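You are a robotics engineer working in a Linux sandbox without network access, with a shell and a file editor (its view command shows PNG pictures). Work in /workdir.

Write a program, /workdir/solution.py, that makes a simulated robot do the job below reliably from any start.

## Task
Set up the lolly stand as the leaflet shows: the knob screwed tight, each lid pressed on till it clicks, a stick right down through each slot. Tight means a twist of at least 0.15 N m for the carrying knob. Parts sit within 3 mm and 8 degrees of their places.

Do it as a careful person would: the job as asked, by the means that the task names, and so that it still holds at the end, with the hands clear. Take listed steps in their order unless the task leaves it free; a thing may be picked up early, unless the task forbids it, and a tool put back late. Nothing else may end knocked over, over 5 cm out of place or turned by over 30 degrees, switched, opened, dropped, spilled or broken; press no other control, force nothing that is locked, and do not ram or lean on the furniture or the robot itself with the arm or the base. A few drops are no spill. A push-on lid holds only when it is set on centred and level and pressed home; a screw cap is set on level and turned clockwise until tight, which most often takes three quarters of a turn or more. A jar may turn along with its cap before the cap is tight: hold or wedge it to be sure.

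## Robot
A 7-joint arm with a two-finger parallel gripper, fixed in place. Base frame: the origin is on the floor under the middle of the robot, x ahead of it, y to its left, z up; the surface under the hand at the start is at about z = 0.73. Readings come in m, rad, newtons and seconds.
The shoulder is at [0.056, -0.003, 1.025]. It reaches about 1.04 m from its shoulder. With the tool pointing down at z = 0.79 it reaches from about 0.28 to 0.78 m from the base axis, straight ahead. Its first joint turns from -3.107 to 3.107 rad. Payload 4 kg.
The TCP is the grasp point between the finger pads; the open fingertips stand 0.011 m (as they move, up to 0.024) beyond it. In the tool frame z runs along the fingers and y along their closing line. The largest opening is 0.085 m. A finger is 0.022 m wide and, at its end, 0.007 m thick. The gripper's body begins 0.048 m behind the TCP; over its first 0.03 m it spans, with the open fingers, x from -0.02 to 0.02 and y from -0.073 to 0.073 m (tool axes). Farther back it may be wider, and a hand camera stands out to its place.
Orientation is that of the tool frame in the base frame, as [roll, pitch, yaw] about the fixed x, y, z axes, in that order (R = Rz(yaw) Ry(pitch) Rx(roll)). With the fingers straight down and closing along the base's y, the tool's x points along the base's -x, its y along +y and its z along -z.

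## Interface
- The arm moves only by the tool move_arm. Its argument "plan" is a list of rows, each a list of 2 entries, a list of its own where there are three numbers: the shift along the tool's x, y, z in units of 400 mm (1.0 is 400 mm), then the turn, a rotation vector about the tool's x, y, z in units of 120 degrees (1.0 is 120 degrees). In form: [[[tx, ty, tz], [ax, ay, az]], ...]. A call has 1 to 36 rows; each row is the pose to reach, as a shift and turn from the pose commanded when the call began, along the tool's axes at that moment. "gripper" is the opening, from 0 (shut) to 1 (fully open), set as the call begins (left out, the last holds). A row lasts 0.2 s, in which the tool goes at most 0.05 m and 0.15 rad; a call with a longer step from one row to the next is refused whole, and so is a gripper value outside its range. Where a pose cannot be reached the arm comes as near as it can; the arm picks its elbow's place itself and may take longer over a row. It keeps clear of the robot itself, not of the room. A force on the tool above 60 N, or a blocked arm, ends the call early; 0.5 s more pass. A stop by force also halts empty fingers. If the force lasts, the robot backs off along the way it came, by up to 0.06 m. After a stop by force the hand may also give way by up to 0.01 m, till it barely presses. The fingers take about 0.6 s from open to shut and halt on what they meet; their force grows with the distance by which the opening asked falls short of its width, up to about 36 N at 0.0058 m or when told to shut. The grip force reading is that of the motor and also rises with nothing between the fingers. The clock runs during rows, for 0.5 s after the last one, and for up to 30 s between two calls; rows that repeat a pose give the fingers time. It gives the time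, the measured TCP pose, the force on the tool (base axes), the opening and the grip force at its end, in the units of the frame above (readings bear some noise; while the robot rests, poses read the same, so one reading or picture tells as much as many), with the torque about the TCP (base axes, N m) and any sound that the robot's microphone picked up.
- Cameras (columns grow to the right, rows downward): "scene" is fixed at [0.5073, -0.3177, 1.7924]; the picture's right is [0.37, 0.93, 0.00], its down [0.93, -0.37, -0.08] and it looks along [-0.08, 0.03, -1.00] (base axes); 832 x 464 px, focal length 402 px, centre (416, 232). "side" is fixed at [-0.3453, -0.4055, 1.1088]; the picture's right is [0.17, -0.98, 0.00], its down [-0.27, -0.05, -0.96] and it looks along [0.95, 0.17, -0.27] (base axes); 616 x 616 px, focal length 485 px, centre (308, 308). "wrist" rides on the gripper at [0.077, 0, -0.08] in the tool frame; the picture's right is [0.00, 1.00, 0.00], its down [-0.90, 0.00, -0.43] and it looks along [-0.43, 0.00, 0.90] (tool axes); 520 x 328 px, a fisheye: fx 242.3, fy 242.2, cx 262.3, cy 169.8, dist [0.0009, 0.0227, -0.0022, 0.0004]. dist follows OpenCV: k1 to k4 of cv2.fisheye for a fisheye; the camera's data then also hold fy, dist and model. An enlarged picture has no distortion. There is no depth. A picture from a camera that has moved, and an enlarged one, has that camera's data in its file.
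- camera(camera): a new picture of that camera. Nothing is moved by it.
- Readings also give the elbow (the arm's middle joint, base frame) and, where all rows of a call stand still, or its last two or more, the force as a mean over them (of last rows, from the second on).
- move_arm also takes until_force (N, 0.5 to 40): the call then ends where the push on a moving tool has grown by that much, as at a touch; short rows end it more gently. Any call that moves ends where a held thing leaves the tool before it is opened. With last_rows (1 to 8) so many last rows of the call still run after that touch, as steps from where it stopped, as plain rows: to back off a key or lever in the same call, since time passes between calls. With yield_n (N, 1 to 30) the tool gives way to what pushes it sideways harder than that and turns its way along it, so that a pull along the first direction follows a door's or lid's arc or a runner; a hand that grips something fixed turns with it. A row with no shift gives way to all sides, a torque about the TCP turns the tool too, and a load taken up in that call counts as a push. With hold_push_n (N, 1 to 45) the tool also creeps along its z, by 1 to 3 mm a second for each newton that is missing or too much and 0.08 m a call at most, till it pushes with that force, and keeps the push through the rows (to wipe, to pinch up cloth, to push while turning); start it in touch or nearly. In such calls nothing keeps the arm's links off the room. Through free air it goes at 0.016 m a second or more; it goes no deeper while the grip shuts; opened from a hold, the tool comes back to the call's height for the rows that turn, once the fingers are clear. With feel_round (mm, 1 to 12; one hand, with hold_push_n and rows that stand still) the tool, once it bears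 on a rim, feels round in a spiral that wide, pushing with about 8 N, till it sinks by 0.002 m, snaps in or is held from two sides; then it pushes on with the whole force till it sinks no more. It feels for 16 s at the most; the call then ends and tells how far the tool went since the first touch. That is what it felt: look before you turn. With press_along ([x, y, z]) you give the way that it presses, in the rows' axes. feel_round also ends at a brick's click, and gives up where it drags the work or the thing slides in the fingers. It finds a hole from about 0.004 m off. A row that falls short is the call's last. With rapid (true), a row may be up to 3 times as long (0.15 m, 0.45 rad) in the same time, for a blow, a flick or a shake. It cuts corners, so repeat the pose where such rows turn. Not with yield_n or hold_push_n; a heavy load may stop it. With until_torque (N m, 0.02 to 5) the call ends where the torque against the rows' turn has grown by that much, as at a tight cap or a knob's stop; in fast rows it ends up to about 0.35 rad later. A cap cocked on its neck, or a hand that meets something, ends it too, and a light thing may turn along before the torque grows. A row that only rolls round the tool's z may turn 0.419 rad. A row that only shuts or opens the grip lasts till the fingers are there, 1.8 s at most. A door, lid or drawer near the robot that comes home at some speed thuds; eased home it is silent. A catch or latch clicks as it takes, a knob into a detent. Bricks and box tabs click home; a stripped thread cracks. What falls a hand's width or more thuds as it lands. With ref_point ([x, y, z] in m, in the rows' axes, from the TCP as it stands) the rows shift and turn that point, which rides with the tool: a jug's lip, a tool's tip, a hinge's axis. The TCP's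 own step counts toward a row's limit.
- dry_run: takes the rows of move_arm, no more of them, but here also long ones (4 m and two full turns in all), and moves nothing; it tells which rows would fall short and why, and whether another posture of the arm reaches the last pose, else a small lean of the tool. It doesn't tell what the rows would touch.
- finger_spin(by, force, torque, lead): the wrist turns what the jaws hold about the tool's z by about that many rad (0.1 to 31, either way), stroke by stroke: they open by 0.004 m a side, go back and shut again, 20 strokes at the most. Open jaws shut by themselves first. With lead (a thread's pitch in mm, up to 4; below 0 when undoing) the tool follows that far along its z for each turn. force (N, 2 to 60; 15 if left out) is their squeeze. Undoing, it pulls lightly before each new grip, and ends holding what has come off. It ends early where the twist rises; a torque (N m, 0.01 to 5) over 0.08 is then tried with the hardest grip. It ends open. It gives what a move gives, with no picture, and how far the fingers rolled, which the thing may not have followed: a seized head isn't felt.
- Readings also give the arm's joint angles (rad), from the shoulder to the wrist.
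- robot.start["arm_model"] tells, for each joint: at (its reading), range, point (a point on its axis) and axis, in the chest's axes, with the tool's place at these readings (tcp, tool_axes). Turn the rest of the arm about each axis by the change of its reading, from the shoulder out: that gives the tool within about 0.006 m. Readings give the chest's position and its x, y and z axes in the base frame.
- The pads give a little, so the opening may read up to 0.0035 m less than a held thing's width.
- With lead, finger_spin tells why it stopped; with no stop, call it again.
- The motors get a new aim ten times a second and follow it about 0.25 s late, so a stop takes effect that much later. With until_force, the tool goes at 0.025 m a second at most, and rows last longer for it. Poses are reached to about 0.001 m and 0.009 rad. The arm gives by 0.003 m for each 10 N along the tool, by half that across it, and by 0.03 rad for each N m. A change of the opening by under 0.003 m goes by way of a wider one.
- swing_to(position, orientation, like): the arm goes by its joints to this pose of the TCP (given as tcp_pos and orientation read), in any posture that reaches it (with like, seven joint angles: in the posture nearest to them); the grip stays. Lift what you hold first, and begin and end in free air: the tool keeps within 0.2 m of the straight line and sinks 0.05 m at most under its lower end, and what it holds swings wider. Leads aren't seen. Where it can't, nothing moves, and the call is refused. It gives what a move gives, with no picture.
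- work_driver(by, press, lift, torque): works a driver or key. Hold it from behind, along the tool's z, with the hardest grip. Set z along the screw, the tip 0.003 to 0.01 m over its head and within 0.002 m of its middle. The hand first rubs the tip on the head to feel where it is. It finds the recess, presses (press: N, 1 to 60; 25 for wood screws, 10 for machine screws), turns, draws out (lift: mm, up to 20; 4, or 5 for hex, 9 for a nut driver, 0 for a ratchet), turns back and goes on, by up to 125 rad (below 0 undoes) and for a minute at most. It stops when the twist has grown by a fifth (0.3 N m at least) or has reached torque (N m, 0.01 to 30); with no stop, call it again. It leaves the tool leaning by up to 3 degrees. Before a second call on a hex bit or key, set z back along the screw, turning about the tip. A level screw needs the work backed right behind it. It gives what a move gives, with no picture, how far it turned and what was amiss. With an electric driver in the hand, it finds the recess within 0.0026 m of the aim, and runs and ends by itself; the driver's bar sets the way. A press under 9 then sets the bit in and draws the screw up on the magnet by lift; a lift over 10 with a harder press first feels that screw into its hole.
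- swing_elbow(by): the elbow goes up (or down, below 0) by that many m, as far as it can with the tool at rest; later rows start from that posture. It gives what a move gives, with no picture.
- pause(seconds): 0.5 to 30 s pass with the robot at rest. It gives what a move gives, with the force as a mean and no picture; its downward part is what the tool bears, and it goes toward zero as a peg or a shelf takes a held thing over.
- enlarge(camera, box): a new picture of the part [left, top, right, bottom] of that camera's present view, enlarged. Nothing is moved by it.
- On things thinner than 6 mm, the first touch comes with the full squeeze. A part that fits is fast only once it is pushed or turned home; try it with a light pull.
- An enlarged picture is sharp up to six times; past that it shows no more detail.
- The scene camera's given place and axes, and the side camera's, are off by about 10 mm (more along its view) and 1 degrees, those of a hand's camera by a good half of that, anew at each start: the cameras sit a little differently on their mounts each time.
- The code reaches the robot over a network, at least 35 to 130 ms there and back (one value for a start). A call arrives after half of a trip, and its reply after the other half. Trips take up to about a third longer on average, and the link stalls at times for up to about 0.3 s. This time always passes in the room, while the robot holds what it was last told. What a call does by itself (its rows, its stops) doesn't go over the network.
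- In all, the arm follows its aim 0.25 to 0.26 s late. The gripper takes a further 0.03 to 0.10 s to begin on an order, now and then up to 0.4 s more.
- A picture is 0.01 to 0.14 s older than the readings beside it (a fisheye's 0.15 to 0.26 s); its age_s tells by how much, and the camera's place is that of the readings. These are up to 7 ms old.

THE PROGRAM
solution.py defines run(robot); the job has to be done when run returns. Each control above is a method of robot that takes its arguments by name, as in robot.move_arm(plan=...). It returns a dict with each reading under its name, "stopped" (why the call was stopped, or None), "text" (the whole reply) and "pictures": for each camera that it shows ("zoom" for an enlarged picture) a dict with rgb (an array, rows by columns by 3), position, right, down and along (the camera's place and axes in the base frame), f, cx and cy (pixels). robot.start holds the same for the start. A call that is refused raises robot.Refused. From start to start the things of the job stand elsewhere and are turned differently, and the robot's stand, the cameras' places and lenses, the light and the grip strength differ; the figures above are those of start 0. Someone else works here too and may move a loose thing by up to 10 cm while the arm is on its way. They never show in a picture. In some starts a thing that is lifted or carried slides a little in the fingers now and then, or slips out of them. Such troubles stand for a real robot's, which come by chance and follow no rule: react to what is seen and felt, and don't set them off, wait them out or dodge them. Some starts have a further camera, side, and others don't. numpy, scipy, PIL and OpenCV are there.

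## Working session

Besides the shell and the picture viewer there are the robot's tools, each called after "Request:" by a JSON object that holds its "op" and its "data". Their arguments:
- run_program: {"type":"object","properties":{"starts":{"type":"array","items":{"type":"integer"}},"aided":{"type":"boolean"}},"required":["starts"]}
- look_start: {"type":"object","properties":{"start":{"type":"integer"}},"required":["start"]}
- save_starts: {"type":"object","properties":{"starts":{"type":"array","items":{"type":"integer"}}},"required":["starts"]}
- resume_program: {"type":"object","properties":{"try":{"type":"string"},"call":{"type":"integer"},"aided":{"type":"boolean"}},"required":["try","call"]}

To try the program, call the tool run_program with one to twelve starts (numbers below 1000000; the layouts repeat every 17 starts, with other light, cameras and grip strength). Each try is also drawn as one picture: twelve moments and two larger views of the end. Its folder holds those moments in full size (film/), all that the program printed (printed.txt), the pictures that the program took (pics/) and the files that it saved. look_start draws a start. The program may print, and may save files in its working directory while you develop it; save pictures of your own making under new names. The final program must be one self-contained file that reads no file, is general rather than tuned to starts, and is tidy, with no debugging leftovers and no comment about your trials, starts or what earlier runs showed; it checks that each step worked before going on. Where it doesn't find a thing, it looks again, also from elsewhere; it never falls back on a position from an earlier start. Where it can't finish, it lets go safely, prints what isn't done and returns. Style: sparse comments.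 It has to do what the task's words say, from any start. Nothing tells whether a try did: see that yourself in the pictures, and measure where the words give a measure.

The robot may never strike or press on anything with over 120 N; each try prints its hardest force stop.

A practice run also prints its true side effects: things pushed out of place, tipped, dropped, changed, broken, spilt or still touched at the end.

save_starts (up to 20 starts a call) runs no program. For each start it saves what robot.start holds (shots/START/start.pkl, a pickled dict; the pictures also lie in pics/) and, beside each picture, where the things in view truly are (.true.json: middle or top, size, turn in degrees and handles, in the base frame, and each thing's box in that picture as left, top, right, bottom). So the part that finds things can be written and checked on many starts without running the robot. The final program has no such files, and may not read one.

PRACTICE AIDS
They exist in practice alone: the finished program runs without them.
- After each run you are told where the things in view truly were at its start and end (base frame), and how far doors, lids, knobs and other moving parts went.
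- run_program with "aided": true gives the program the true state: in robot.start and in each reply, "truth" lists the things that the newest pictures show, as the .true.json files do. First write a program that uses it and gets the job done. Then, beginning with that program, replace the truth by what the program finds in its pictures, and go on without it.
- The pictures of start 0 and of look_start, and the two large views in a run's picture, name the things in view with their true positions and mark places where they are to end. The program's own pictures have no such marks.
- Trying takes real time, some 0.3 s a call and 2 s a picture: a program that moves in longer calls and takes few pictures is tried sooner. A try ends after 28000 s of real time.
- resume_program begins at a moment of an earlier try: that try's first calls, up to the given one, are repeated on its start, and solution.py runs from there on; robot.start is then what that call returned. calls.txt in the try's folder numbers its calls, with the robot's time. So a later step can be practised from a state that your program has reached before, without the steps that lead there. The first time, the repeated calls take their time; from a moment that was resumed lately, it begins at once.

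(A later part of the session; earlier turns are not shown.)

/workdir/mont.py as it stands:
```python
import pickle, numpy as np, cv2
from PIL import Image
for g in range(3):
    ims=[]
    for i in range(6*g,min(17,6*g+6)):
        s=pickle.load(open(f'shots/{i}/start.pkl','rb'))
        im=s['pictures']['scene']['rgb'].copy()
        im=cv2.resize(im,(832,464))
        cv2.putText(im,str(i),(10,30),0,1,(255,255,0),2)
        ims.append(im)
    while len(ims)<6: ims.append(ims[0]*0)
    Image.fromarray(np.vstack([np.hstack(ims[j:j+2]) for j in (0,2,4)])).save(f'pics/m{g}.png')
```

```bash
cd /workdir; cat solution.py; cat dev/hand0.py dev/lib0.py dev/mont.py; cat shots/4/pics/000_scene.true.json | head -100
```

```text
import numpy as np, pickle
from scipy.spatial.transform import Rotation as Rot
np.set_printoptions(precision=4,suppress=True,linewidth=200)
def orient(yaw,tilt=0):
    return Rot.from_euler('z',yaw).as_matrix()@Rot.from_euler('y',-tilt).as_matrix()@np.diag([1.,-1,-1])
def tip(w): return .024-.0571*(1-np.sqrt(1-np.clip((w/2-.0042)/.0571,-1,1)**2))
class A:
    def __init__(s,robot):
        s.rb=robot; s.r=robot.start; s.sync()
    def sync(s):
        r=s.r; s.p=np.array(r['tcp_pos']); s.R=Rot.from_euler('xyz',r['orientation']).as_matrix()
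        y=s.R[:,1]; h=np.arctan2(y[0],-y[1]); g=np.arctan2(s.p[1],s.p[0]-.06)+r['joint angles'][6]
        s.h=g+(h-g+np.pi)%(2*np.pi)-np.pi; s.t=np.arcsin(s.R[2,0])
    def show(s,tag,r):
        s.r=r; print(tag,r['time'],r['tcp_pos'],'d',np.round((r['tcp_pos']-s.p)*1e3,1),'F',r['ft_force'],'M',r['moment'],'w',r['width'],r['grasp_force'],r['stopped'],{k:v for k,v in r.items() if k not in('stopped','text','time','tcp_pos','orientation','ft_force','moment','width','grasp_force','joint angles','elbow','chest position','chest axes','truth','pictures',"joints allow a turn about the tool's z of")})
    def go(s,p,h=None,t=None,step=.035,hold=0,tag='go',**kw):
        h=s.h if h is None else h; t=s.t if t is None else t; p=np.array(p,float)
        n=int(max(1,np.ceil(np.linalg.norm(p-s.p)/step),np.ceil(np.hypot(h-s.h,t-s.t)/.125)))
        rows=[]
        for k in list(range(1,n+1))+[n]*hold:
            f=k/n; R=orient(s.h+(h-s.h)*f,s.t+(t-s.t)*f)
            rows.append([list(s.R.T@(p-s.p)*f/.4),list(Rot.from_matrix(s.R.T@R).as_rotvec()/np.radians(120))])
        r=s.rb.move_arm(plan=rows,**kw); s.p=p; s.R=R; s.h=h; s.t=t; s.show(tag,r)
        if r['stopped']: s.sync()
        return r
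    def grip(s,w): return s.go(s.p,hold=4,gripper=w/.085,tag='grip')
    def via(s,p,h,t,z=.97):
        s.go([*s.p[:2],max(z,s.p[2])],tag=' up'); s.go([p[0],p[1],z],h,t,tag=' over'); s.go(p,hold=2)
    def look(s,box=(172,140,352,320)):
        z=s.rb.enlarge(camera='wrist',box=list(box))['pictures']['zoom']
        Rc=np.array([z['right'],z['down'],z['along']]).T
        print('   cam in cmd',s.R.T@(z['position']-s.p),s.R.T@Rc[:,2],s.R.T@Rc[:,0])
    def side(s,X,h=50):
        p=s.rb.start['pictures']['side']; d=np.array(X)-p['position']; u,v=p['cx']+p['f']*(d@p['right'])/(d@p['along']), p['cy']+p['f']*(d@p['down'])/(d@p['along'])
        s.rb.enlarge(camera='side',box=[int(u-h),int(v-h),int(u+h),int(v+h)])
def run(robot):
    side=robot.camera(camera='side')['pictures']['side']
    class S: pass
    robot.start['pictures']['side']=side
    robot.start.update({k:v for k,v in robot.pause(seconds=.5).items() if k!='pictures'})
    a=A(robot); Z=.7309; B=np.array([.6397,.0053]); by=np.radians(-109)
    def pick(xy,zlow,w,h,t=0,op=.012,z=.95):
        R=orient(h,t); p=np.array([*xy,Z+zlow+.011*abs(np.sin(t))])-R[:,2]*tip(w)
        if t: p+=R[:,2]*[1,1,0]*.006
        a.go(a.p,gripper=(w+op)/.085); a.via(p+[0,0,.04],h,t,z); a.look(); a.go(p,step=.01,hold=1); a.grip(0)
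        return p-[*xy,Z]
    def roll(by,rate,**kw):
        n=int(np.ceil(abs(by)/rate)); rows=[[[0,0,0],[0,0,by*k/n/np.radians(120)]] for k in range(1,n+1)]
        r=robot.move_arm(plan=rows,**kw); a.show('roll',r); a.sync(); print('   h',a.h,r['joint angles']); return r
    a.go(a.p,-1,0); a.go(a.p,1.5,0)
    for i in range(5):
        a.grip(0); r=roll(3,.3,hold_push_n=8,until_torque=.08)
        if r['stopped']: break
        a.go(a.p,gripper=.5); roll(-3,.41)
    a.go(a.p,hold=5,hold_push_n=15,tag='push'); a.sync()
    for i in range(3):
        r=roll(.5,.025,hold_push_n=15,until_torque=.15)
        a.show('pause',robot.pause(seconds=.5))
        if r['moment'][2]>.2: break
    a.grip(.045); a.sync(); a.go(a.p+[0,0,.04],t=0); a.side([*B,.83]); a.go(a.p,0,0)
    # mould
    ring=B+.062*np.array([np.cos(by-np.pi/3),np.sin(by-np.pi/3)]); h=by-np.pi/3+np.pi
    off=pick([.587,-.1757],.058,.037,0); a.go(a.p+[0,0,.04]); a.look()
    a.via(np.r_[ring,Z+.075]+off,h,0,.98); a.look()
    a.go(np.r_[ring,Z+.015]+off,step=.01); a.go(np.r_[ring,Z+.002]+off,step=.002,until_force=3,tag='mould down'); a.grip(.046); a.go(a.p+[0,0,.04]); a.look(); a.side([*ring,.8])
    # lid
    off=pick([.4436,.3144],.0015,.044,-1.3,z=.92); a.go(a.p+[0,0,.04]); a.look()
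    a.via(np.r_[ring,Z+.12]+off,h,0,.92); a.look()
    a.go(np.r_[ring,Z+.088]+off,step=.01); a.go(np.r_[ring,Z+.07]+off,step=.002,until_force=3,tag='lid down'); a.side([*ring,.81],30)
    for i in range(14):
        r=a.go(a.p-[0,0,.0012],hold=1,tag='press')
        if r['ft_force'][2]>35: break
    print(r['text'])
    a.side([*ring,.81],30); a.go(a.p+[0,0,.006]); a.sync(); a.grip(.054); a.go(a.p+[0,0,.05]); a.look(); a.side([*ring,.81],30)
    slot=np.radians(113)+1.3+h-np.pi
    off=pick([.7256,-.1715],.10,.002,0,.15,z=.93); a.look(); a.go(a.p+[0,0,.05]); a.look()
    a.via(np.r_[ring,Z+.12-.008]+off,slot,.15,.98); a.look()
    a.go(np.r_[ring,Z-.008]+off,step=.004,until_force=4,tag='stick down'); a.look(); a.side([*ring,.82],40); a.grip(.014); a.go(a.p+[0,0,.05]); a.look(); a.side([*ring,.82],40)
import sys; sys.path.insert(0,'dev')
from geo0 import *
L=pickle.load(open('runs/004_start4/log.pkl','rb'))
def boxes(w):
    h=w/2; a=np.arcsin(np.clip((h-.0042)/.0571,-1,1)); tip=.024-.0571*(1-np.cos(a))
    B=[]
    for s in(1,-1):
        B+=[((-.011,.011),(s*h,s*(h+.007)),(tip-.038,tip)),((-.008,.008),(s*(h+.007),s*(h+.0145)),(tip-.04,tip-.006)),
            ((-.018,.018),(s*h,s*(h+.034)),(tip-.06,tip-.039)),((-.018,.018),(s*.03,s*.075),(-.095,tip-.06))]
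    B+=[((-.038,.038),(-.043,.043),(-.145,-.075)),((-.02,.02),(-.04,.04),(-.075,-.048)),((-.072,-.038),(-.018,.018),(-.118,-.078)),((.064,.102),(-.014,.014),(-.113,-.075)),((.03,.088),(-.046,.046),(-.16,-.138))]
    return B
ims=[]
for i,w in((0,.085),(1,.085),(2,.085),(3,.0513),(4,.0253),(5,0)):
    l=L[i]; v=View(l['pic']); m=np.array([float(a) for a in sys.argv[1:4]]+[0,0,0,0]); im=cv2.resize(v.rgb,None,fx=1,fy=1); im=(255*(im/255)**.6).astype(np.uint8)
    for b in boxes(w):
        C=np.array([[x,y,z] for x in b[0] for y in b[1] for z in b[2]]); u=v.proj(C@l['R'].T+l['p'],m)[0]
        for j in range(8):
            for k in(1,2,4):
                if not j&k: cv2.line(im,tuple((u[j]*16).astype(int)),tuple((u[j|k]*16).astype(int)),(255,0,0),1,cv2.LINE_AA,4)
    ims.append(im)
Image.fromarray(np.vstack([np.hstack(ims[:3]),np.hstack(ims[3:])])).save('pics/a.png')
# side camera offset from the post tip
import json
for f in('008','010','011'):
    print(json.load(open(f'runs/002_start4/pics/{f}_zoom.json')))
import numpy as np, pickle
from scipy.spatial.transform import Rotation as Rot

def proj(p,X):
    d=np.asarray(X)-p['position']
    return p['cx']+p['f']*(d@p['right'])/(d@p['along']), p['cy']+p['f']*(d@p['down'])/(d@p['along'])
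def fproj(p,X):
    d=np.asarray(X)-p['position']; x,y,z=d@p['right'],d@p['down'],d@p['along']
    r=np.hypot(x,y); t=np.arctan2(r,z); k=p['dist']
    td=t*(1+k[0]*t**2+k[1]*t**4+k[2]*t**6+k[3]*t**8)
    return p['cx']+p['f']*td*x/r, p['cy']+p['fy']*td*y/r
def orient(yaw,tilt=0):
    # yaw: heading of tool x; tilt: fingers lean toward heading
    return Rot.from_euler('z',yaw).as_matrix()@Rot.from_euler('y',-tilt).as_matrix()@np.diag([1.,-1,-1])
class A:
    def __init__(s,robot): s.rb=robot; s.set(robot.start); s.log=[]
    def set(s,r):
        s.r=r; s.p=np.array(r['tcp_pos']); s.R=Rot.from_euler('xyz',r['orientation']).as_matrix(); s.q=np.array(r['joint angles']); return r
    def go(s,p,R=None,**kw):
        R=s.R if R is None else R
        d=s.R.T@(np.array(p)-s.p); w=Rot.from_matrix(s.R.T@R).as_rotvec()
        n=int(max(1,np.ceil(np.linalg.norm(d)/.04),np.ceil(np.linalg.norm(w)/.13)))
        rows=[[list(d*k/n/.4),list(w*k/n/np.radians(120))] for k in range(1,n+1)]
        r=s.set(s.rb.move_arm(plan=rows,**kw))
        print('go',np.round(p,4),'err mm',np.round((s.p-p)*1e3,1),'rot',np.round(Rot.from_matrix(R.T@s.R).as_rotvec(),3),r['joint angles'],r['elbow'],r['stopped'],r['ft_force'])
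        return r
    def swing(s,p,R,like=None):
        kw={} if like is None else dict(like=list(like))
        r=s.set(s.rb.swing_to(position=list(p),orientation=list(Rot.from_matrix(R).as_euler('xyz')),**kw))
        print('swing',np.round(p,4),'err mm',np.round((s.p-p)*1e3,1),'rot',np.round(Rot.from_matrix(R.T@s.R).as_rotvec(),3),r['joint angles'],r['elbow'],r['stopped'],r['time'])
        return r
    def wcam(s):
        w=dict(s.rb.start['pictures']['wrist'])
        w['position']=s.p+s.R@[.077,0,-.08]; w['right']=s.R@[0,1,0]; w['down']=s.R@[-.902,0,-.4316]; w['along']=s.R@[-.4316,0,.902]
        return w
    def zoom(s,X,h,tag='',cam='wrist'):
        u,v=fproj(s.wcam(),X) if cam=='wrist' else proj(s.rb.start['pictures'][cam],X)
        try: r=s.rb.enlarge(camera=cam,box=[int(u-h),int(v-h),int(u+h),int(v+h)])
        except s.rb.Refused as e: print('refused',tag,e); return
        z=r['pictures']['zoom']; s.log.append(dict(tag=tag,cam=cam,pic=z,p=s.p,R=s.R,q=s.q,X=X))
        print('zoom',tag,round(u),round(v),h,r['text'],z['rgb'].shape,z['f'],z['cx'],z['cy'],z['along'],s.wcam()['along'].round(4))
        return z
    def save(s): pickle.dump(s.log,open('log.pkl','wb'))
import sys, numpy as np, cv2
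from PIL import Image
out=sys.argv[1]; cols=int(sys.argv[2]); w=int(sys.argv[3]); fs=sys.argv[4:]
ims=[]
for f in fs:
    im=np.array(Image.open(f).convert('RGB')); h=int(im.shape[0]*w/im.shape[1])
    im=cv2.resize(im,(w,h),interpolation=cv2.INTER_AREA if w<im.shape[1] else cv2.INTER_CUBIC)
    cv2.putText(im,f.split('/')[-1][:-4],(3,14),0,.45,(255,255,0),1); ims.append(im)
H=max(i.shape[0] for i in ims)
ims=[np.pad(i,((0,H-i.shape[0]),(0,0),(0,0))) for i in ims]
while len(ims)%cols: ims.append(ims[0]*0)
Image.fromarray(np.vstack([np.hstack(ims[j:j+cols]) for j in range(0,len(ims),cols)])).save(out)
{"time_s": 0.0, "things": [{"name": "lolly stand base", "centre": [0.639, 0.005, 0.777], "size": [0.156, 0.156, 0.094], "yaw": -109.0, "tilt": 0, "foot_top_z": [0.73, 0.823], "box": [369, 174, 449, 249]}, {"name": "ring holder", "centre": [0.725, 0.258, 0.741], "size": [0.176, 0.159, 0.022], "yaw": -60.0, "tilt": 0, "foot_top_z": [0.73, 0.752], "box": [286, 82, 372, 152]}, {"name": "lolly mould", "centre": [0.587, -0.176, 0.767], "size": [0.044, 0.044, 0.075], "yaw": 35.0, "tilt": 0, "foot_top_z": [0.73, 0.805], "box": [465, 262, 490, 290]}, {"name": "lolly stick", "centre": [0.725, -0.139, 0.795], "size": [0.01, 0.002, 0.114], "yaw": 0.0, "tilt": 1, "foot_top_z": [0.738, 0.852], "box": [496, 187, 504, 211]}, {"name": "lolly mould", "centre": [0.422, -0.062, 0.767], "size": [0.044, 0.044, 0.075], "yaw": -58.0, "tilt": 0, "foot_top_z": [0.73, 0.805], "box": [359, 304, 384, 331]}, {"name": "lolly stick", "centre": [0.725, -0.171, 0.795], "size": [0.01, 0.002, 0.114], "yaw": 0.0, "tilt": 1, "foot_top_z": [0.738, 0.852], "box": [510, 196, 520, 220]}, {"name": "lolly mould", "centre": [0.451, -0.198, 0.767], "size": [0.044, 0.044, 0.075], "yaw": 101.0, "tilt": 0, "foot_top_z": [0.73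, 0.805], "box": [434, 333, 460, 359]}, {"name": "lolly stick", "centre": [0.725, -0.205, 0.795], "size": [0.01, 0.002, 0.114], "yaw": 0.0, "tilt": 1, "foot_top_z": [0.738, 0.852], "box": [526, 207, 539, 228]}, {"name": "lolly mould", "centre": [0.525, -0.286, 0.767], "size": [0.044, 0.044, 0.075], "yaw": -149.0, "tilt": 0, "foot_top_z": [0.73, 0.805], "box": [501, 325, 527, 351]}, {"name": "lolly stick", "centre": [0.725, -0.235, 0.795], "size": [0.01, 0.002, 0.114], "yaw": 0.0, "tilt": 1, "foot_top_z": [0.738, 0.852], "box": [540, 215, 553, 237]}, {"name": "lolly mould", "centre": [0.875, -0.272, 0.767], "size": [0.044, 0.044, 0.075], "yaw": 43.0, "tilt": 0, "foot_top_z": [0.73, 0.805], "box": [585, 164, 613, 195]}, {"name": "lolly stick", "centre": [0.725, -0.269, 0.795], "size": [0.01, 0.002, 0.114], "yaw": 0.0, "tilt": 1, "foot_top_z": [0.738, 0.852], "box": [556, 226, 571, 246]}, {"name": "lolly mould", "centre": [0.608, -0.313, 0.767], "size": [0.044, 0.044, 0.075], "yaw": 14.0, "tilt": 0, "foot_top_z": [0.73, 0.805], "box": [538, 293, 565, 320]}, {"name": "lolly stick", "centre": [0.725, -0.299, 0.795], "size": [0.01, 0.002, 0.114], "yaw": 0.0, "tilt": 1, "foot_top_z": [0.738, 0.852], "box": [571, 234, 586, 255]}, {"name": "carrying knob", "centre": [0.472, 0.073, 0.759], "size": [0.032, 0.032, 0.058], "yaw": -114.0, "tilt": 0, "foot_top_z": [0.73, 0.788], "box": [317, 246, 336, 268]}, {"name": "mould lid", "centre": [0.443, 0.314, 0.741], "size": [0.044, 0.044, 0.022], "yaw": 113.0, "tilt": 0, "foot_top_z": [0.73, 0.752], "box": [207, 197, 232, 220]}]}
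```

```bash
cd /workdir; ls shots/4/pics start0/pics; ls pics; python3 dev/mont.py pics/all_scene.png 3 620 $(for i in 0 1 2 3 4 5 6 7 8; do echo shots/$i/pics/000_scene.png; done); python3 dev/mont.py pics/all_scene2.png 3 620 $(for i in 9 10 11 12 13 14 15 16; do echo shots/$i/pics/000_scene.png; done)
```

```text
shots/4/pics:
000_scene.json
000_scene.png
000_scene.true.json
000_side.json
000_side.png
000_side.true.json
000_wrist.json
000_wrist.png
000_wrist.true.json

start0/pics:
000_scene.json
000_scene.png
000_side.json
000_side.png
000_wrist.json
000_wrist.png
a.png
b.png
d4
m0.png
m1.png
m2.png
```

View /workdir/pics/all_scene.png

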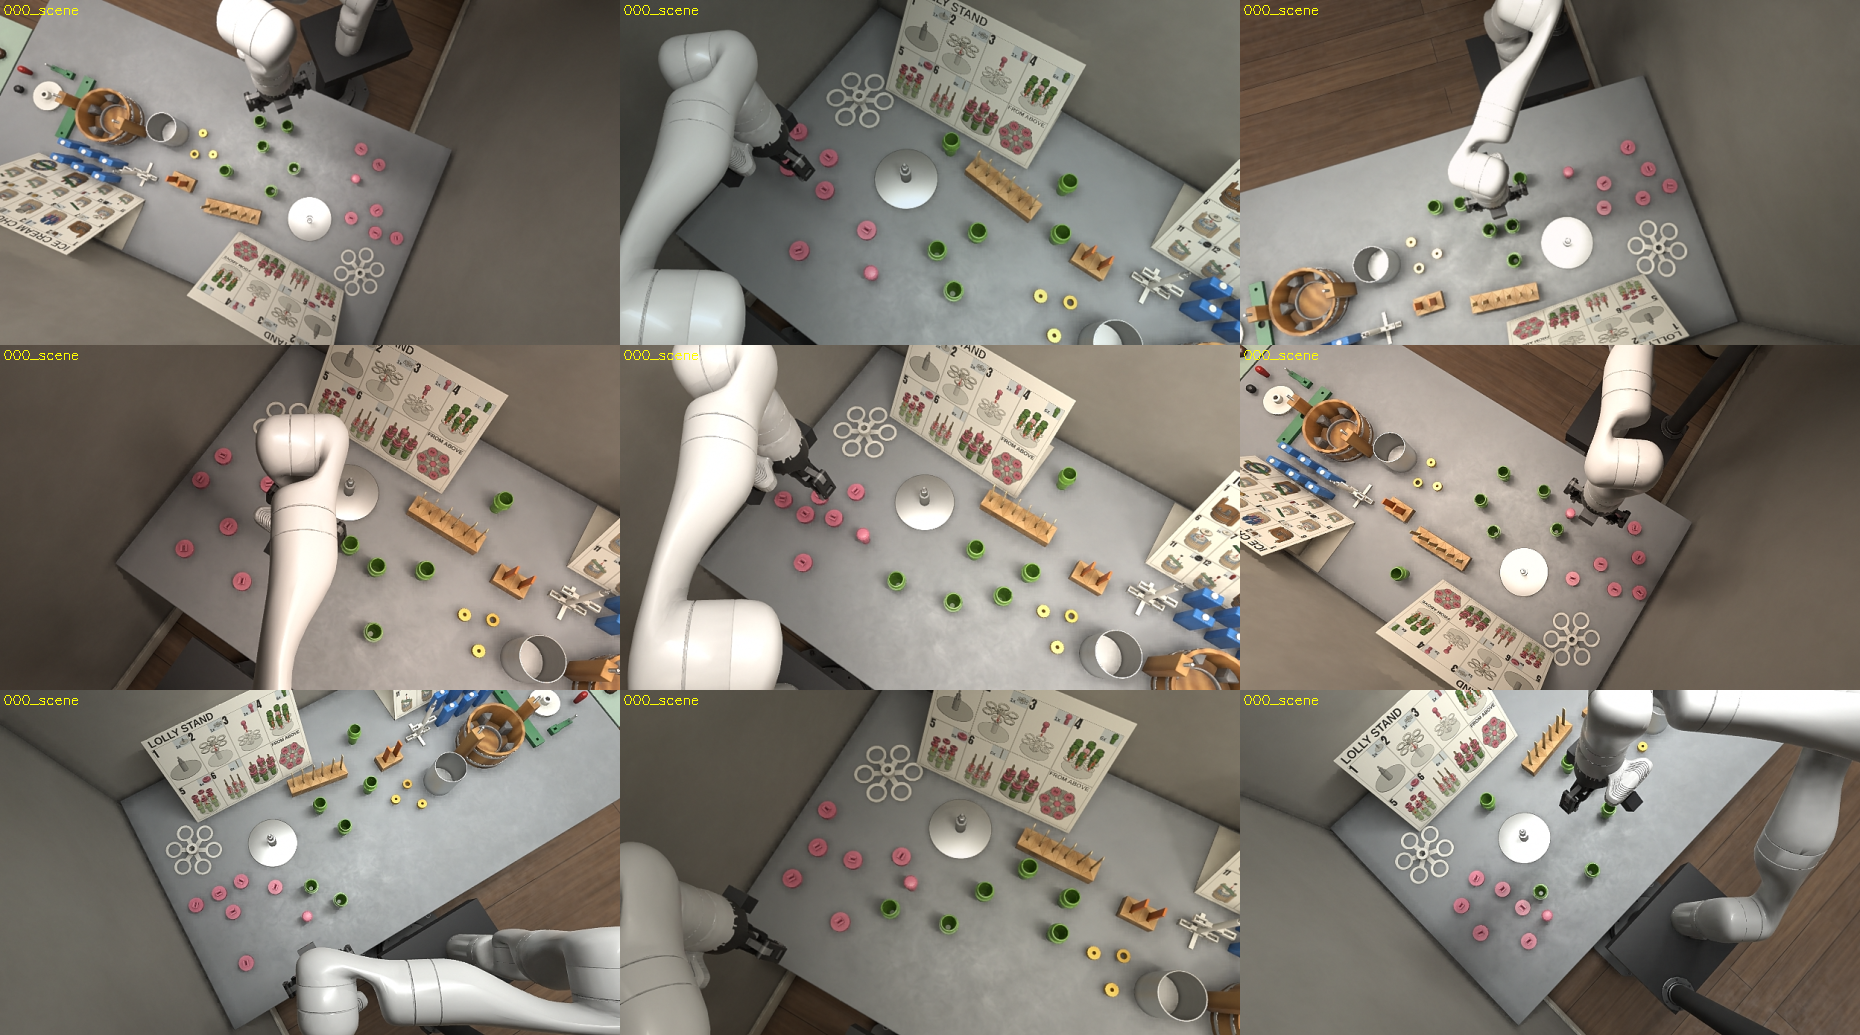

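View /workdir/pics/all_scene2.png

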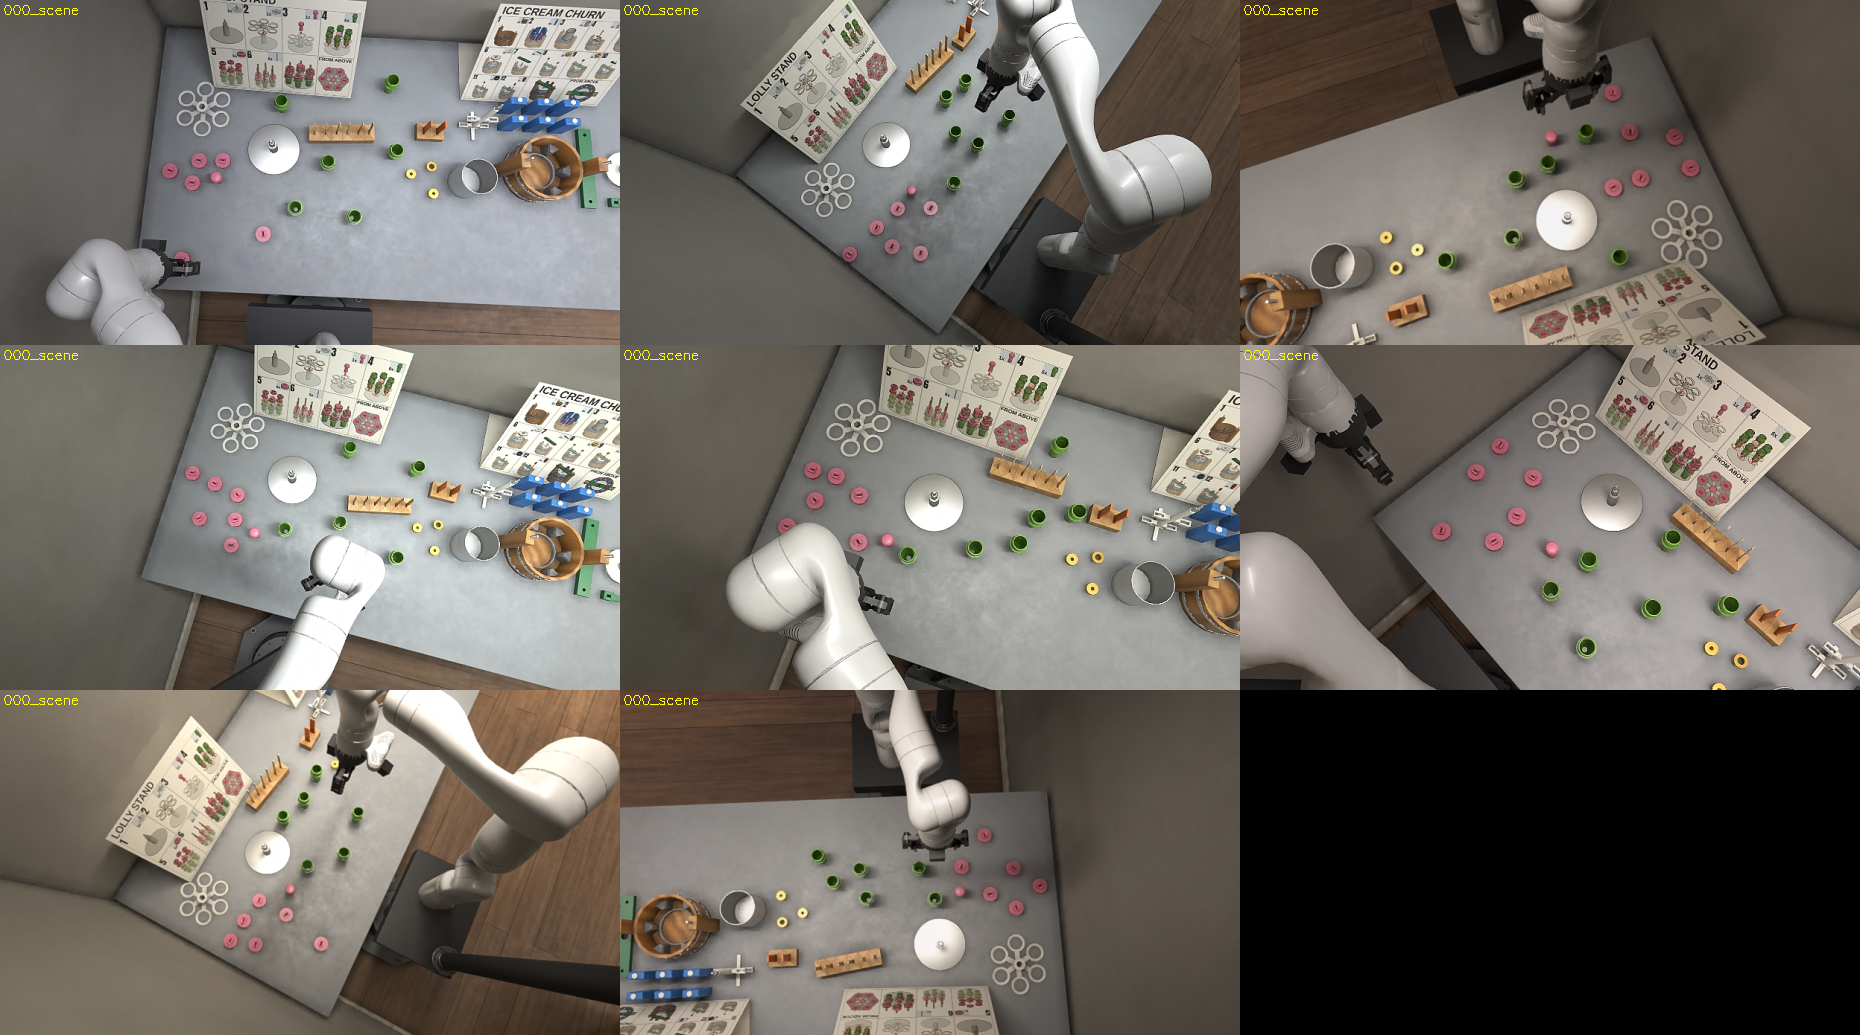

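```bash
cd /workdir; cut -c1-260 runs/008_start4/printed.txt | head -70; python3 - <<'E'
import pickle,numpy as np
np.set_printoptions(precision=3,suppress=True,linewidth=200)
for i in range(17):
    s=pickle.load(open(f'shots/{i}/start.pkl','rb'))
    w=s['pictures']['wrist']
    print(i,np.array(s['tcp_pos']),np.array(s['orientation']),np.array(s['joint angles']),list(s['pictures']),w['rgb'].shape,round(w['f'],1),round(w['cx'],1),round(w['cy'],1),np.array(w['dist']),s['pictures']['scene']['rgb'].shape,round(s['pictures']['scene']['f']))
print(s['arm_model'])
E
```

```text
go 182.9 [0.6381, 0.0042, 0.8751] d [-0.2 -0.5 -0.4] F [-0.1, -0.3, 0.0] M [0.01, 0.03, 0.03] w 0.0473 0.0 None {}
go 187.5 [0.6386, 0.0043, 0.8753] d [ 0.3 -0.4 -0.2] F [0.2, 0.6, 0.6] M [0.0, -0.01, 0.02] w 0.0473 0.1 None {}
grip 189.2 [0.6385, 0.0042, 0.8753] d [ 0.2 -0.5 -0.2] F [0.0, -0.5, -0.2] M [-0.01, -0.01, 0.04] w 0.0321 41.7 None {'mean force': [0.0, 0.17, 0.1]}
roll 194.3 [0.6386, 0.0058, 0.8749] d [ 0.3  1.1 -0.6] F [-2.0, 1.4, 7.4] M [-0.06, 0.17, 0.03] w 0.0321 41.8 None {}
   h -1.5010011853065277 [0.188, 0.796, 0.351, 1.255, -0.271, 1.138, -1.323]
go 195.7 [0.6389, 0.0043, 0.8689] d [ 0.3 -1.5 -6. ] F [0.4, 0.5, -0.4] M [0.0, 0.0, -0.04] w 0.0424 0.1 None {}
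roll 198.8 [0.6376, 0.004, 0.8699] d [-1.  -1.8 -5. ] F [-0.6, 0.4, -0.5] M [-0.02, 0.01, -0.01] w 0.0424 0.0 None {}
   h 1.5010323335849023 [-0.419, 0.993, -0.97, 1.237, 0.808, 1.3, 0.976]
grip 200.4 [0.6386, 0.0042, 0.8701] d [1.  0.2 0.2] F [1.2, -0.1, -0.3] M [-0.05, -0.09, 0.0] w 0.0315 41.7 None {'mean force': [1.11, 0.39, 0.28]}
roll 205.5 [0.6388, 0.0058, 0.8695] d [ 1.2  1.8 -0.4] F [-1.2, 0.6, 7.4] M [0.13, -0.16, 0.06] w 0.0315 41.9 None {}
   h -1.4989999999999999 [-0.096, 0.805, -0.202, 1.243, 0.161, 1.112, -1.616]
go 207.2 [0.6382, 0.0042, 0.8647] d [-0.6 -1.6 -4.8] F [-1.3, -0.6, -0.7] M [0.02, 0.05, 0.01] w 0.0433 0.1 None {}
roll 210.4 [0.6383, 0.0041, 0.8649] d [-0.5 -1.7 -4.6] F [-0.1, -0.5, -0.7] M [0.02, -0.02, 0.01] w 0.0433 0.1 None {}
   h 1.4989968146922514 [-0.496, 1.176, -1.335, 1.23, 1.121, 1.497, 0.829]
grip 212.0 [0.6386, 0.0043, 0.8648] d [ 0.3  0.2 -0.1] F [-0.6, 0.7, 0.3] M [-0.01, 0.01, -0.02] w 0.0314 41.1 None {'mean force': [0.08, 0.19, 0.28]}
roll 217.1 [0.6386, 0.0055, 0.8643] d [ 0.3  1.4 -0.6] F [-0.8, 1.0, 7.2] M [-0.02, 0.13, 0.01] w 0.0314 41.8 None {}
   h -1.5059968146922507 [-0.302, 0.89, -0.646, 1.244, 0.536, 1.173, -1.871]
go 218.8 [0.638, 0.0042, 0.859] d [-0.6 -1.3 -5.3] F [0.3, -0.3, 0.4] M [0.01, 0.02, 0.0] w 0.0426 0.1 None {}
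roll 222.2 [0.6383, 0.0041, 0.8593] d [-0.3 -1.4 -5. ] F [0.6, 0.6, -0.2] M [0.01, 0.02, -0.01] w 0.0426 0.1 None {}
   h 1.4980011853065278 [-0.485, 1.136, -1.243, 1.241, 1.051, 1.431, 0.853]
grip 224.1 [0.638, 0.004, 0.8589] d [-0.3 -0.1 -0.4] F [1.9, 0.1, 0.1] M [-0.02, -0.05, -0.05] w 0.0311 41.8 None {'mean force': [1.77, 0.13, 0.09]}
roll 225.3 [0.6378, 0.004, 0.8588] d [-0.5 -0.1 -0.5] F [0.0, -0.2, -0.6] M [-0.04, 0.01, -0.04] w 0.0311 41.5 stopped in row 2: the torque grew by the amount asked; the commanded pose is now the measured one {'stopped in row 2': 'the torque grew by the amount
   h 1.2650047779576417 [-0.476, 1.108, -1.189, 1.243, 1.007, 1.398, 0.641]
push 227.1 [0.6378, 0.004, 0.8588] d [0. 0. 0.] F [-3.7, -1.2, 14.5] M [0.04, 0.19, 0.0] w 0.0311 42.1 None {'mean force': [-3.78, -1.49, 14.6]}
roll 229.9 [0.6377, 0.004, 0.8588] d [-0.1  0.   0. ] F [0.2, -0.8, 0.8] M [-0.1, 0.03, 0.03] w 0.0311 42.5 stopped in row 5: the torque grew by the amount asked; the commanded pose is now the measured one {'stopped in row 5': 'the torque grew by the amount as
   h 1.1570031853077491 [-0.471, 1.096, -1.161, 1.244, 0.983, 1.381, 0.543]
pause 230.9 [0.6377, 0.004, 0.8588] d [0. 0. 0.] F [-0.7, -0.4, 0.0] M [0.02, 0.05, -0.02] w 0.0311 41.9 None {'mean force': [-0.09, -0.5, 0.21]}
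roll 232.1 [0.6377, 0.004, 0.8588] d [0. 0. 0.] F [0.4, -0.7, -0.2] M [-0.02, -0.03, -0.08] w 0.0311 41.5 stopped in row 3: the torque grew by the amount asked; the commanded pose is now the measured one {'stopped in row 3': 'the torque grew by the amount aske
   h 1.1450031853077496 [-0.471, 1.093, -1.154, 1.244, 0.976, 1.377, 0.532]
pause 233.2 [0.6377, 0.004, 0.8588] d [0. 0. 0.] F [-0.2, 0.1, -0.4] M [0.04, 0.01, -0.08] w 0.0311 41.6 None {'mean force': [-0.31, -0.21, -0.29]}
roll 234.2 [0.6376, 0.004, 0.8588] d [-0.1  0.   0. ] F [0.4, -0.3, -0.8] M [0.03, -0.03, -0.14] w 0.0311 41.6 stopped in row 3: the torque grew by the amount asked; the commanded pose is now the measured one {'stopped in row 3': 'the torque grew by the amount
   h 1.1270031853077498 [-0.469, 1.087, -1.147, 1.244, 0.969, 1.372, 0.518]
pause 235.3 [0.6376, 0.004, 0.8588] d [0. 0. 0.] F [1.2, -0.2, -0.3] M [-0.03, 0.03, -0.04] w 0.0311 42.0 None {'mean force': [-0.19, -0.22, 0.07]}
grip 236.8 [0.6376, 0.0041, 0.8588] d [0.  0.1 0. ] F [-0.9, 0.7, 0.1] M [0.02, -0.01, 0.0] w 0.0447 0.1 None {'mean force': [-0.01, 0.14, 0.34]}
go 237.8 [0.6382, 0.0043, 0.8994] d [0.6 0.2 0.6] F [0.0, -0.4, -0.2] M [0.02, 0.01, 0.0] w 0.0447 0.1 None {}
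go 240.5 [0.6381, 0.0045, 0.8985] d [ 0.5  0.4 -0.3] F [0.2, -0.8, 0.0] M [0.0, 0.0, 0.06] w 0.0447 0.1 None {}
go 241.5 [0.6381, 0.0045, 0.8986] d [ 0.5  0.4 -0.2] F [-0.7, -0.1, -0.6] M [-0.01, -0.02, -0.05] w 0.0489 0.0 None {'mean force': [0.39, -0.25, -0.08]}
 up 242.4 [0.6387, 0.0046, 0.9498] d [ 1.1  0.5 -0.2] F [-0.4, 0.2, -0.5] M [0.0, -0.05, 0.01] w 0.0489 0.1 None {}
 over 244.2 [0.5877, -0.1755, 0.9501] d [0.7 0.2 0.1] F [0.9, 0.5, 0.5] M [-0.03, 0.01, 0.05] w 0.0489 0.1 None {}
go 245.8 [0.5887, -0.1755, 0.851] d [ 1.7  0.2 -0.1] F [0.1, 0.6, -0.3] M [0.0, 0.0, 0.0] w 0.0489 0.1 None {'mean force': [0.2, -0.27, -0.67]}
   cam in cmd [ 0.0792 -0.0009 -0.0802] [-0.4318 -0.0002  0.902 ] [0.0013 1.     0.0009]
go 247.7 [0.5883, -0.1755, 0.8107] d [ 1.3  0.2 -0.4] F [-0.1, -0.3, -0.1] M [0.02, 0.02, 0.01] w 0.0489 0.1 None {}
grip 249.6 [0.5884, -0.1757, 0.8111] d [1.4 0.  0. ] F [-0.3, 1.6, -0.9] M [-0.02, 0.01, 0.01] w 0.0368 41.5 None {'mean force': [0.2, -0.11, 0.03]}
go 250.6 [0.588, -0.1758, 0.8505] d [ 1.  -0.1 -0.6] F [-0.3, 0.5, -0.2] M [0.0, 0.02, -0.02] w 0.0368 41.6 None {}
   cam in cmd [ 0.0786 -0.0006 -0.0797] [-0.4319 -0.0002  0.9019] [0.0015 1.     0.0008]
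 up 252.1 [0.588, -0.1766, 0.9796] d [ 1.  -0.9 -0.4] F [0.5, 0.2, -0.6] M [0.01, -0.04, 0.02] w 0.0368 41.6 None {}
 over 253.7 [0.5794, -0.0066, 0.9799] d [ 0.6 -0.1 -0.1] F [0.1, 0.0, -0.2] M [0.01, 0.0, -0.03] w 0.0368 41.8 None {}
go 255.2 [0.5796, -0.0064, 0.8858] d [ 0.8  0.1 -0.3] F [1.0, 0.1, -0.2] M [-0.03, 0.02, 0.0] w 0.036 41.9 None {'mean force': [0.36, 0.06, -0.99]}
   cam in cmd [ 0.0783  0.     -0.08  ] [-0.4301 -0.0026  0.9028] [0.0021 1.     0.0039]
go 257.1 [0.5791, -0.0062, 0.8259] d [ 0.3  0.3 -0.2] F [0.1, -0.4, -0.6] M [-0.03, -0.02, -0.03] w 0.036 42.2 None {}
mould down 258.8 [0.5791, -0.007, 0.8201] d [ 0.3 -0.5  7. ] F [0.1, -0.2, 0.9] M [0.02, -0.03, -0.01] w 0.036 41.7 stopped in row 5: the force on the tool changed by as much as was asked; the commanded pose now lies on the row's line, as far along as the tool
grip 260.3 [0.5791, -0.0069, 0.8202] d [0.  0.1 0.1] F [0.5, 1.4, 0.7] M [-0.03, 0.01, 0.0] w 0.0458 0.1 None {'mean force': [-0.15, -0.09, 0.04]}
go 261.3 [0.5781, -0.0067, 0.8599] d [-1.   0.3 -0.2] F [0.9, -0.6, 0.2] M [0.0, 0.01, 0.02] w 0.0458 0.0 None {}
   cam in cmd [ 0.0761 -0.0012 -0.0806] [-0.4249  0.0044  0.9052] [ 0.0002  1.     -0.0048]
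go 262.5 [0.5784, -0.0068, 0.86] d [-0.7  0.2 -0.1] F [0.0, 0.5, 0.2] M [0.02, 0.01, -0.02] w 0.0558 0.1 None {'mean force': [-0.09, 0.0, -0.06]}
 up 263.4 [0.579, -0.0062, 0.9201] d [-0.1  0.8  0.1] F [1.3, -0.9, -0.7] M [-0.02, 0.0, 0.05] w 0.0558 0.1 None {}
 over 266.4 [0.443, 0.3149, 0.9185] d [-0.6  0.5 -1.5] F [-0.2, -0.8, 0.3] M [0.01, -0.01, 0.01] w 0.0558 0.2 None {}
go 268.2 [0.4427, 0.3141, 0.793] d [-0.9 -0.3 -0.6] F [-0.5, -0.2, -0.5] M [-0.04, -0.02, 0.01] w 0.0558 0.0 None {'mean force': [-0.02, 0.2, -0.57]}
   cam in cmd [ 0.0761  0.0005 -0.0801] [-0.4282 -0.0026  0.9037] [0.0013 1.     0.0035]
go 270.1 [0.4439, 0.3144, 0.7528] d [ 0.3  0.  -0.8] F [0.0, -0.7, 0.5] M [-0.01, -0.02, 0.0] w 0.0558 0.0 None {}
grip 271.8 [0.444, 0.3144, 0.7531] d [ 0.4  0.  -0.5] F [0.0, 0.0, -0.9] M [0.02, 0.0, 0.0] w 0.0436 41.4 None {'mean force': [0.25, 0.37, 0.13]}
go 272.8 [0.4436, 0.3151, 0.7939] d [0.  0.7 0.3] F [-0.1, -0.1, 0.1] M [0.0, -0.01, 0.01] w 0.0436 41.8 None {}
   cam in cmd [ 0.0756 -0.0004 -0.081 ] [-0.4287 -0.0035  0.9034] [0.0014 1.     0.0045]
 up 274.4 [0.4428, 0.3155, 0.9202] d [-0.8  1.1  0.2] F [-0.3, -0.5, 0.3] M [0.03, 0.02, -0.01] w 0.0436 41.6 None {}
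 over 277.4 [0.5791, -0.0063, 0.9191] d [ 0.3  0.2 -0.9] F [-1.4, -0.1, -0.5] M [0.03, 0.04, 0.01] w 0.0436 41.5 None {}
go 278.8 [0.5776, -0.0063, 0.8733] d [-1.2  0.2 -0.3] F [-0.5, 0.2, -0.1] M [-0.01, -0.02, 0.01] w 0.0436 41.6 None {'mean force': [-0.08, -0.07, -0.65]}
   cam in cmd [ 0.0757 -0.0011 -0.0805] [-0.4252  0.0018  0.9052] [-0.0043  1.0001 -0.004 ]
go 280.2 [0.5783, -0.0058, 0.8407] d [-0.5  0.7 -0.9] F [0.6, 0.2, -0.8] M [-0.01, -0.03, 0.04] w 0.0436 41.9 None {}
lid down 281.9 [0.579, -0.0055, 0.8356] d [ 0.2  1.  12. ] F [0.3, 0.4, -0.6] M [0.02, -0.01, -0.02] w 0.0436 41.7 stopped in row 6: the force on the tool changed by as much as was asked; the commanded pose now lies on the row's line, as far along as the tool 
press 283.0 [0.5787, -0.0066, 0.8347] d [-0.3 -1.1  0.3] F [0.4, -0.2, -0.8] M [0.01, -0.04, 0.01] w 0.0436 42.5 None {}
0 [ 0.282 -0.31   1.101] [ 3.141  0.    -3.141] [-0.955  0.162 -0.003  1.501  0.     1.478 -2.19 ] ['scene', 'wrist', 'side'] (328, 520, 3) 242.3 262.3 169.8 [ 0.001  0.023 -0.002  0.   ] (464, 832, 3) 402
1 [0.436 0.147 1.03 ] [-3.142  0.     3.142] [-0.354  0.428 -1.052  1.6    0.379  1.337  2.393] ['scene', 'wrist', 'side'] (328, 520, 3) 242.3 262.3 169.8 [ 0.001  0.023 -0.002  0.   ] (464, 832, 3) 637
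2 [ 0.512 -0.154  1.02 ] [-3.141  0.    -3.14 ] [ 0.131  0.48   0.738  1.421 -0.323  1.363 -2.524] ['scene', 'wrist', 'side'] (328, 520, 3) 242.3 262.3 169.8 [ 0.001  0.023 -0.002  0.   ] (464, 832, 3) 625
3 [0.452 0.086 1.072] [-3.141  0.     3.141] [-0.56   0.424 -1.155  1.501  0.387  1.47   2.539] ['scene', 'wrist', 'side'] (328, 520, 3) 242.3 262.3 169.8 [ 0.001  0.023 -0.002  0.   ] (464, 832, 3) 634
4 [0.443 0.125 1.082] [-3.141  0.    -3.141] [-0.456  0.424 -1.162  1.466  0.387  1.503  2.442] ['scene', 'wrist', 'side'] (328, 520, 3) 242.3 262.3 169.8 [ 0.001  0.023 -0.002  0.   ] (464, 832, 3) 590
5 [0.432 0.083 1.103] [-3.141  0.002  3.142] [-0.562  0.305 -1.063  1.475  0.265  1.515  2.648] ['scene', 'wrist', 'side'] (328, 520, 3) 242.3 262.3 169.8 [ 0.001  0.023 -0.002  0.   ] (464, 832, 3) 476
6 [0.262 0.384 1.078] [3.14  0.    3.141] [ 1.049  0.295 -0.049  1.403  0.014  1.443  2.044] ['scene', 'wrist', 'side'] (328, 520, 3) 242.3 262.3 169.8 [ 0.001  0.023 -0.002  0.   ] (464, 832, 3) 474
7 [0.255 0.383 1.057] [-3.141  0.     3.141] [ 1.066  0.293 -0.044  1.475  0.012  1.374  2.032] ['scene', 'wrist', 'side'] (328, 520, 3) 242.3 262.3 169.8 [ 0.001  0.023 -0.002  0.   ] (464, 832, 3) 584
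8 [0.458 0.038 1.095] [ 3.141  0.    -3.141] [-0.754  0.63  -1.56   1.436  0.634  1.672  2.412] ['scene', 'wrist', 'side'] (328, 520, 3) 242.3 262.3 169.8 [ 0.001  0.023 -0.002  0.   ] (464, 832, 3) 476
9 [0.281 0.35  1.002] [-3.141  0.     3.142] [ 0.998  0.295 -0.007  1.655  0.002  1.192  2.136] ['scene', 'wrist', 'side'] (328, 520, 3) 242.3 262.3 169.8 [ 0.001  0.023 -0.002  0.   ] (464, 832, 3) 510
10 [ 0.447 -0.172  1.042] [3.141 0.    3.142] [ 0.166  0.34   0.826  1.553 -0.255  1.36  -2.457] ['scene', 'wrist', 'side'] (328, 520, 3) 242.3 262.3 169.8 [ 0.001  0.023 -0.002  0.   ] (464, 832, 3) 458
11 [0.453 0.078 1.099] [ 3.141  0.    -3.141] [-0.572  0.408 -1.161  1.422  0.372  1.55   2.578] ['scene', 'wrist', 'side'] (328, 520, 3) 242.3 262.3 169.8 [ 0.001  0.023 -0.002  0.   ] (464, 832, 3) 548
12 [ 0.293 -0.355  1.001] [ 3.141  0.    -3.142] [-0.995  0.318 -0.003  1.625  0.002  1.199 -2.15 ] ['scene', 'wrist', 'side'] (328, 520, 3) 242.3 262.3 169.8 [ 0.001  0.023 -0.002  0.   ] (464, 832, 3) 477
13 [0.307 0.343 1.093] [-3.142  0.     3.142] [ 0.956  0.262  0.017  1.403 -0.005  1.477  2.203] ['scene', 'wrist', 'side'] (328, 520, 3) 242.3 262.3 169.8 [ 0.001  0.023 -0.002  0.   ] (464, 832, 3) 558
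14 [0.274 0.37  1.083] [-3.141  0.    -3.141] [ 1.023  0.278 -0.03   1.412  0.009  1.452  2.089] ['scene', 'wrist', 'side'] (328, 520, 3) 242.3 262.3 169.8 [ 0.001  0.023 -0.002  0.   ] (464, 832, 3) 582
15 [ 0.45  -0.093  1.056] [-3.141  0.    -3.141] [ 0.222  0.243  0.595  1.581 -0.138  1.361 -2.754] ['scene', 'wrist', 'side'] (328, 520, 3) 242.3 262.3 169.8 [ 0.001  0.023 -0.002  0.   ] (464, 832, 3) 430
16 [0.447 0.11  1.11 ] [ 3.138 -0.002  3.141] [ 0.082  0.223 -0.246  1.408  0.051  1.518  2.817] ['scene', 'wrist', 'side'] (328, 520, 3) 242.3 262.3 169.8 [ 0.001  0.023 -0.002  0.   ] (464, 832, 3) 637
{'at': [0.08203, 0.22288, -0.24522, 1.40778, 0.05079, 1.51791, 2.81696], 'range': [[-3.05433, 3.05433], [-2.19911, 2.19911], [-3.05433, 3.05433], [0.03491, 2.53073], [-3.05433, 3.05433], [-2.04204, 2.04204], [-3.05433, 3.05433]], 'point': [[0.06, 0.0, -0.1284], [0.0604, -0.0054, 0.0], [0.1073, -0.0079, 0.2052], [0.1517, 0.002, 0.4107], [0.3469, 0.0743, 0.3999], [0.4471, 0.1082, 0.3942], [0.4468, 0.1088, 0.2268]], 'axis': [[0.0, 0.0, 1.0], [-0.082, 0.9966, 0.0], [-0.2203, -0.0181, -0.9753], [-0.3155, 0.9474, 0.0537], [-0.9465, -0.3183, 0.0534], [-0.3186, 0.9479, 0.003], [0.0014, -0.0027, 1.0]], 'slides': [False, False, False, False, False, False, False], 'tcp': [0.4466, 0.1092, 0.0847], 'tool_axes': [[-1.0, 0.0005, 0.0015], [0.0005, 1.0, 0.0027], [-0.0014, 0.0027, -1.0]]}
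```

```bash
cd /workdir; cat > dev/t1.py <<'E'
import pickle,json,numpy as np,cv2
np.set_printoptions(precision=3,suppress=True,linewidth=200)
for i in range(17):
    s=pickle.load(open(f'shots/{i}/start.pkl','rb')); T=json.load(open(f'shots/{i}/pics/000_scene.true.json'))['things']
    p=s['pictures']['scene']; im=cv2.GaussianBlur(p['rgb'].astype(np.float32),(0,0),1)+8
    L=np.log(im); L-=np.median((L-L.mean(2,keepdims=True)).reshape(-1,3),0); r,g,b=L.transpose(2,0,1)
    green=(g-r>.2)&(g-b>.5); pink=(r-g>.3)&(b-g>0)&(im.mean(2)>50)
    out=[]
    for m in (green,pink):
        v,u=np.nonzero(m); d=np.array(p['along'])+np.outer((u-p['cx'])/p['f'],p['right'])+np.outer((v-p['cy'])/p['f'],p['down'])
        X=p['position']+d*((.76-p['position'][2])/d[:,2:]); out.append((len(u),np.median(X,0)[:2]))
    B=[t['centre'][:2] for t in T if t['name']=='lolly stand base']; H=[t['centre'][:2] for t in T if t['name']=='ring holder']
    M=np.array([t['centre'][:2] for t in T if t['name']=='lolly mould'])
    c=(out[0][1]+out[1][1])/2
    print(i,out[0],out[1],'c',c,'base',B,'holder',H,'mould',M.mean(0),len(M))
E
python3 dev/t1.py
```

```text
0 (565, array([ 0.291, -0.405])) (2070, array([ 0.627, -0.155])) c [ 0.459 -0.28 ] base [[0.598, -0.36]] holder [[0.831, -0.265]] mould [ 0.336 -0.413] 6
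1 (2906, array([ 0.699, -0.212])) (4341, array([0.514, 0.106])) c [ 0.607 -0.053] base [[0.615, 0.023]] holder [[0.725, 0.25]] mould [ 0.628 -0.207] 6
2 (707, array([ 0.459, -0.211])) (2294, array([0.576, 0.225])) c [0.517 0.007] base [[0.637, -0.01]] holder [[0.732, 0.24]] mould [ 0.504 -0.208] 6
3 (2057, array([ 0.589, -0.125])) (3946, array([0.555, 0.286])) c [0.572 0.081] base [[0.671, 0.107]] holder [[0.735, 0.348]] mould [ 0.563 -0.066] 6
4 (2488, array([ 0.598, -0.248])) (3940, array([0.473, 0.167])) c [ 0.535 -0.041] base [[0.639, 0.005]] holder [[0.725, 0.258]] mould [ 0.578 -0.218] 6
5 (927, array([ 0.525, -0.229])) (2537, array([0.523, 0.183])) c [ 0.524 -0.023] base [[0.635, 0.009]] holder [[0.727, 0.246]] mould [ 0.535 -0.155] 6
6 (1250, array([0.658, 0.109])) (2894, array([0.568, 0.479])) c [0.613 0.294] base [[0.628, 0.327]] holder [[0.731, 0.553]] mould [0.573 0.115] 6
7 (2801, array([0.625, 0.003])) (4862, array([0.537, 0.323])) c [0.581 0.163] base [[0.682, 0.216]] holder [[0.73, 0.448]] mould [0.543 0.057] 6
8 (862, array([0.645, 0.057])) (2735, array([0.575, 0.286])) c [0.61  0.172] base [[0.558, 0.154]] holder [[0.732, 0.396]] mould [0.504 0.037] 6
9 (1515, array([ 0.696, -0.01 ])) (3017, array([0.519, 0.335])) c [0.608 0.162] base [[0.613, 0.173]] holder [[0.729, 0.394]] mould [ 0.599 -0.025] 6
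10 (1026, array([ 0.517, -0.208])) (2194, array([0.536, 0.179])) c [ 0.526 -0.014] base [[0.667, 0.025]] holder [[0.725, 0.25]] mould [ 0.484 -0.167] 6
11 (1664, array([0.474, 0.04 ])) (3900, array([0.575, 0.245])) c [0.525 0.143] base [[0.607, 0.034]] holder [[0.741, 0.303]] mould [ 0.555 -0.02 ] 6
12 (999, array([ 0.425, -0.585])) (2783, array([ 0.624, -0.191])) c [ 0.525 -0.388] base [[0.589, -0.411]] holder [[0.827, -0.345]] mould [ 0.385 -0.518] 6
13 (2327, array([0.655, 0.053])) (4062, array([0.568, 0.473])) c [0.612 0.263] base [[0.589, 0.289]] holder [[0.725, 0.55]] mould [0.595 0.087] 6
14 (2956, array([ 0.64, -0.08])) (4660, array([0.543, 0.231])) c [0.592 0.075] base [[0.656, 0.107]] holder [[0.725, 0.35]] mould [ 0.508 -0.078] 6
15 (814, array([ 0.578, -0.112])) (1901, array([0.549, 0.278])) c [0.564 0.083] base [[0.615, 0.115]] holder [[0.725, 0.35]] mould [ 0.504 -0.053] 6
16 (774, array([ 0.459, -0.127])) (2471, array([0.539, 0.259])) c [0.499 0.066] base [[0.666, 0.122]] holder [[0.735, 0.352]] mould [ 0.467 -0.071] 6
```

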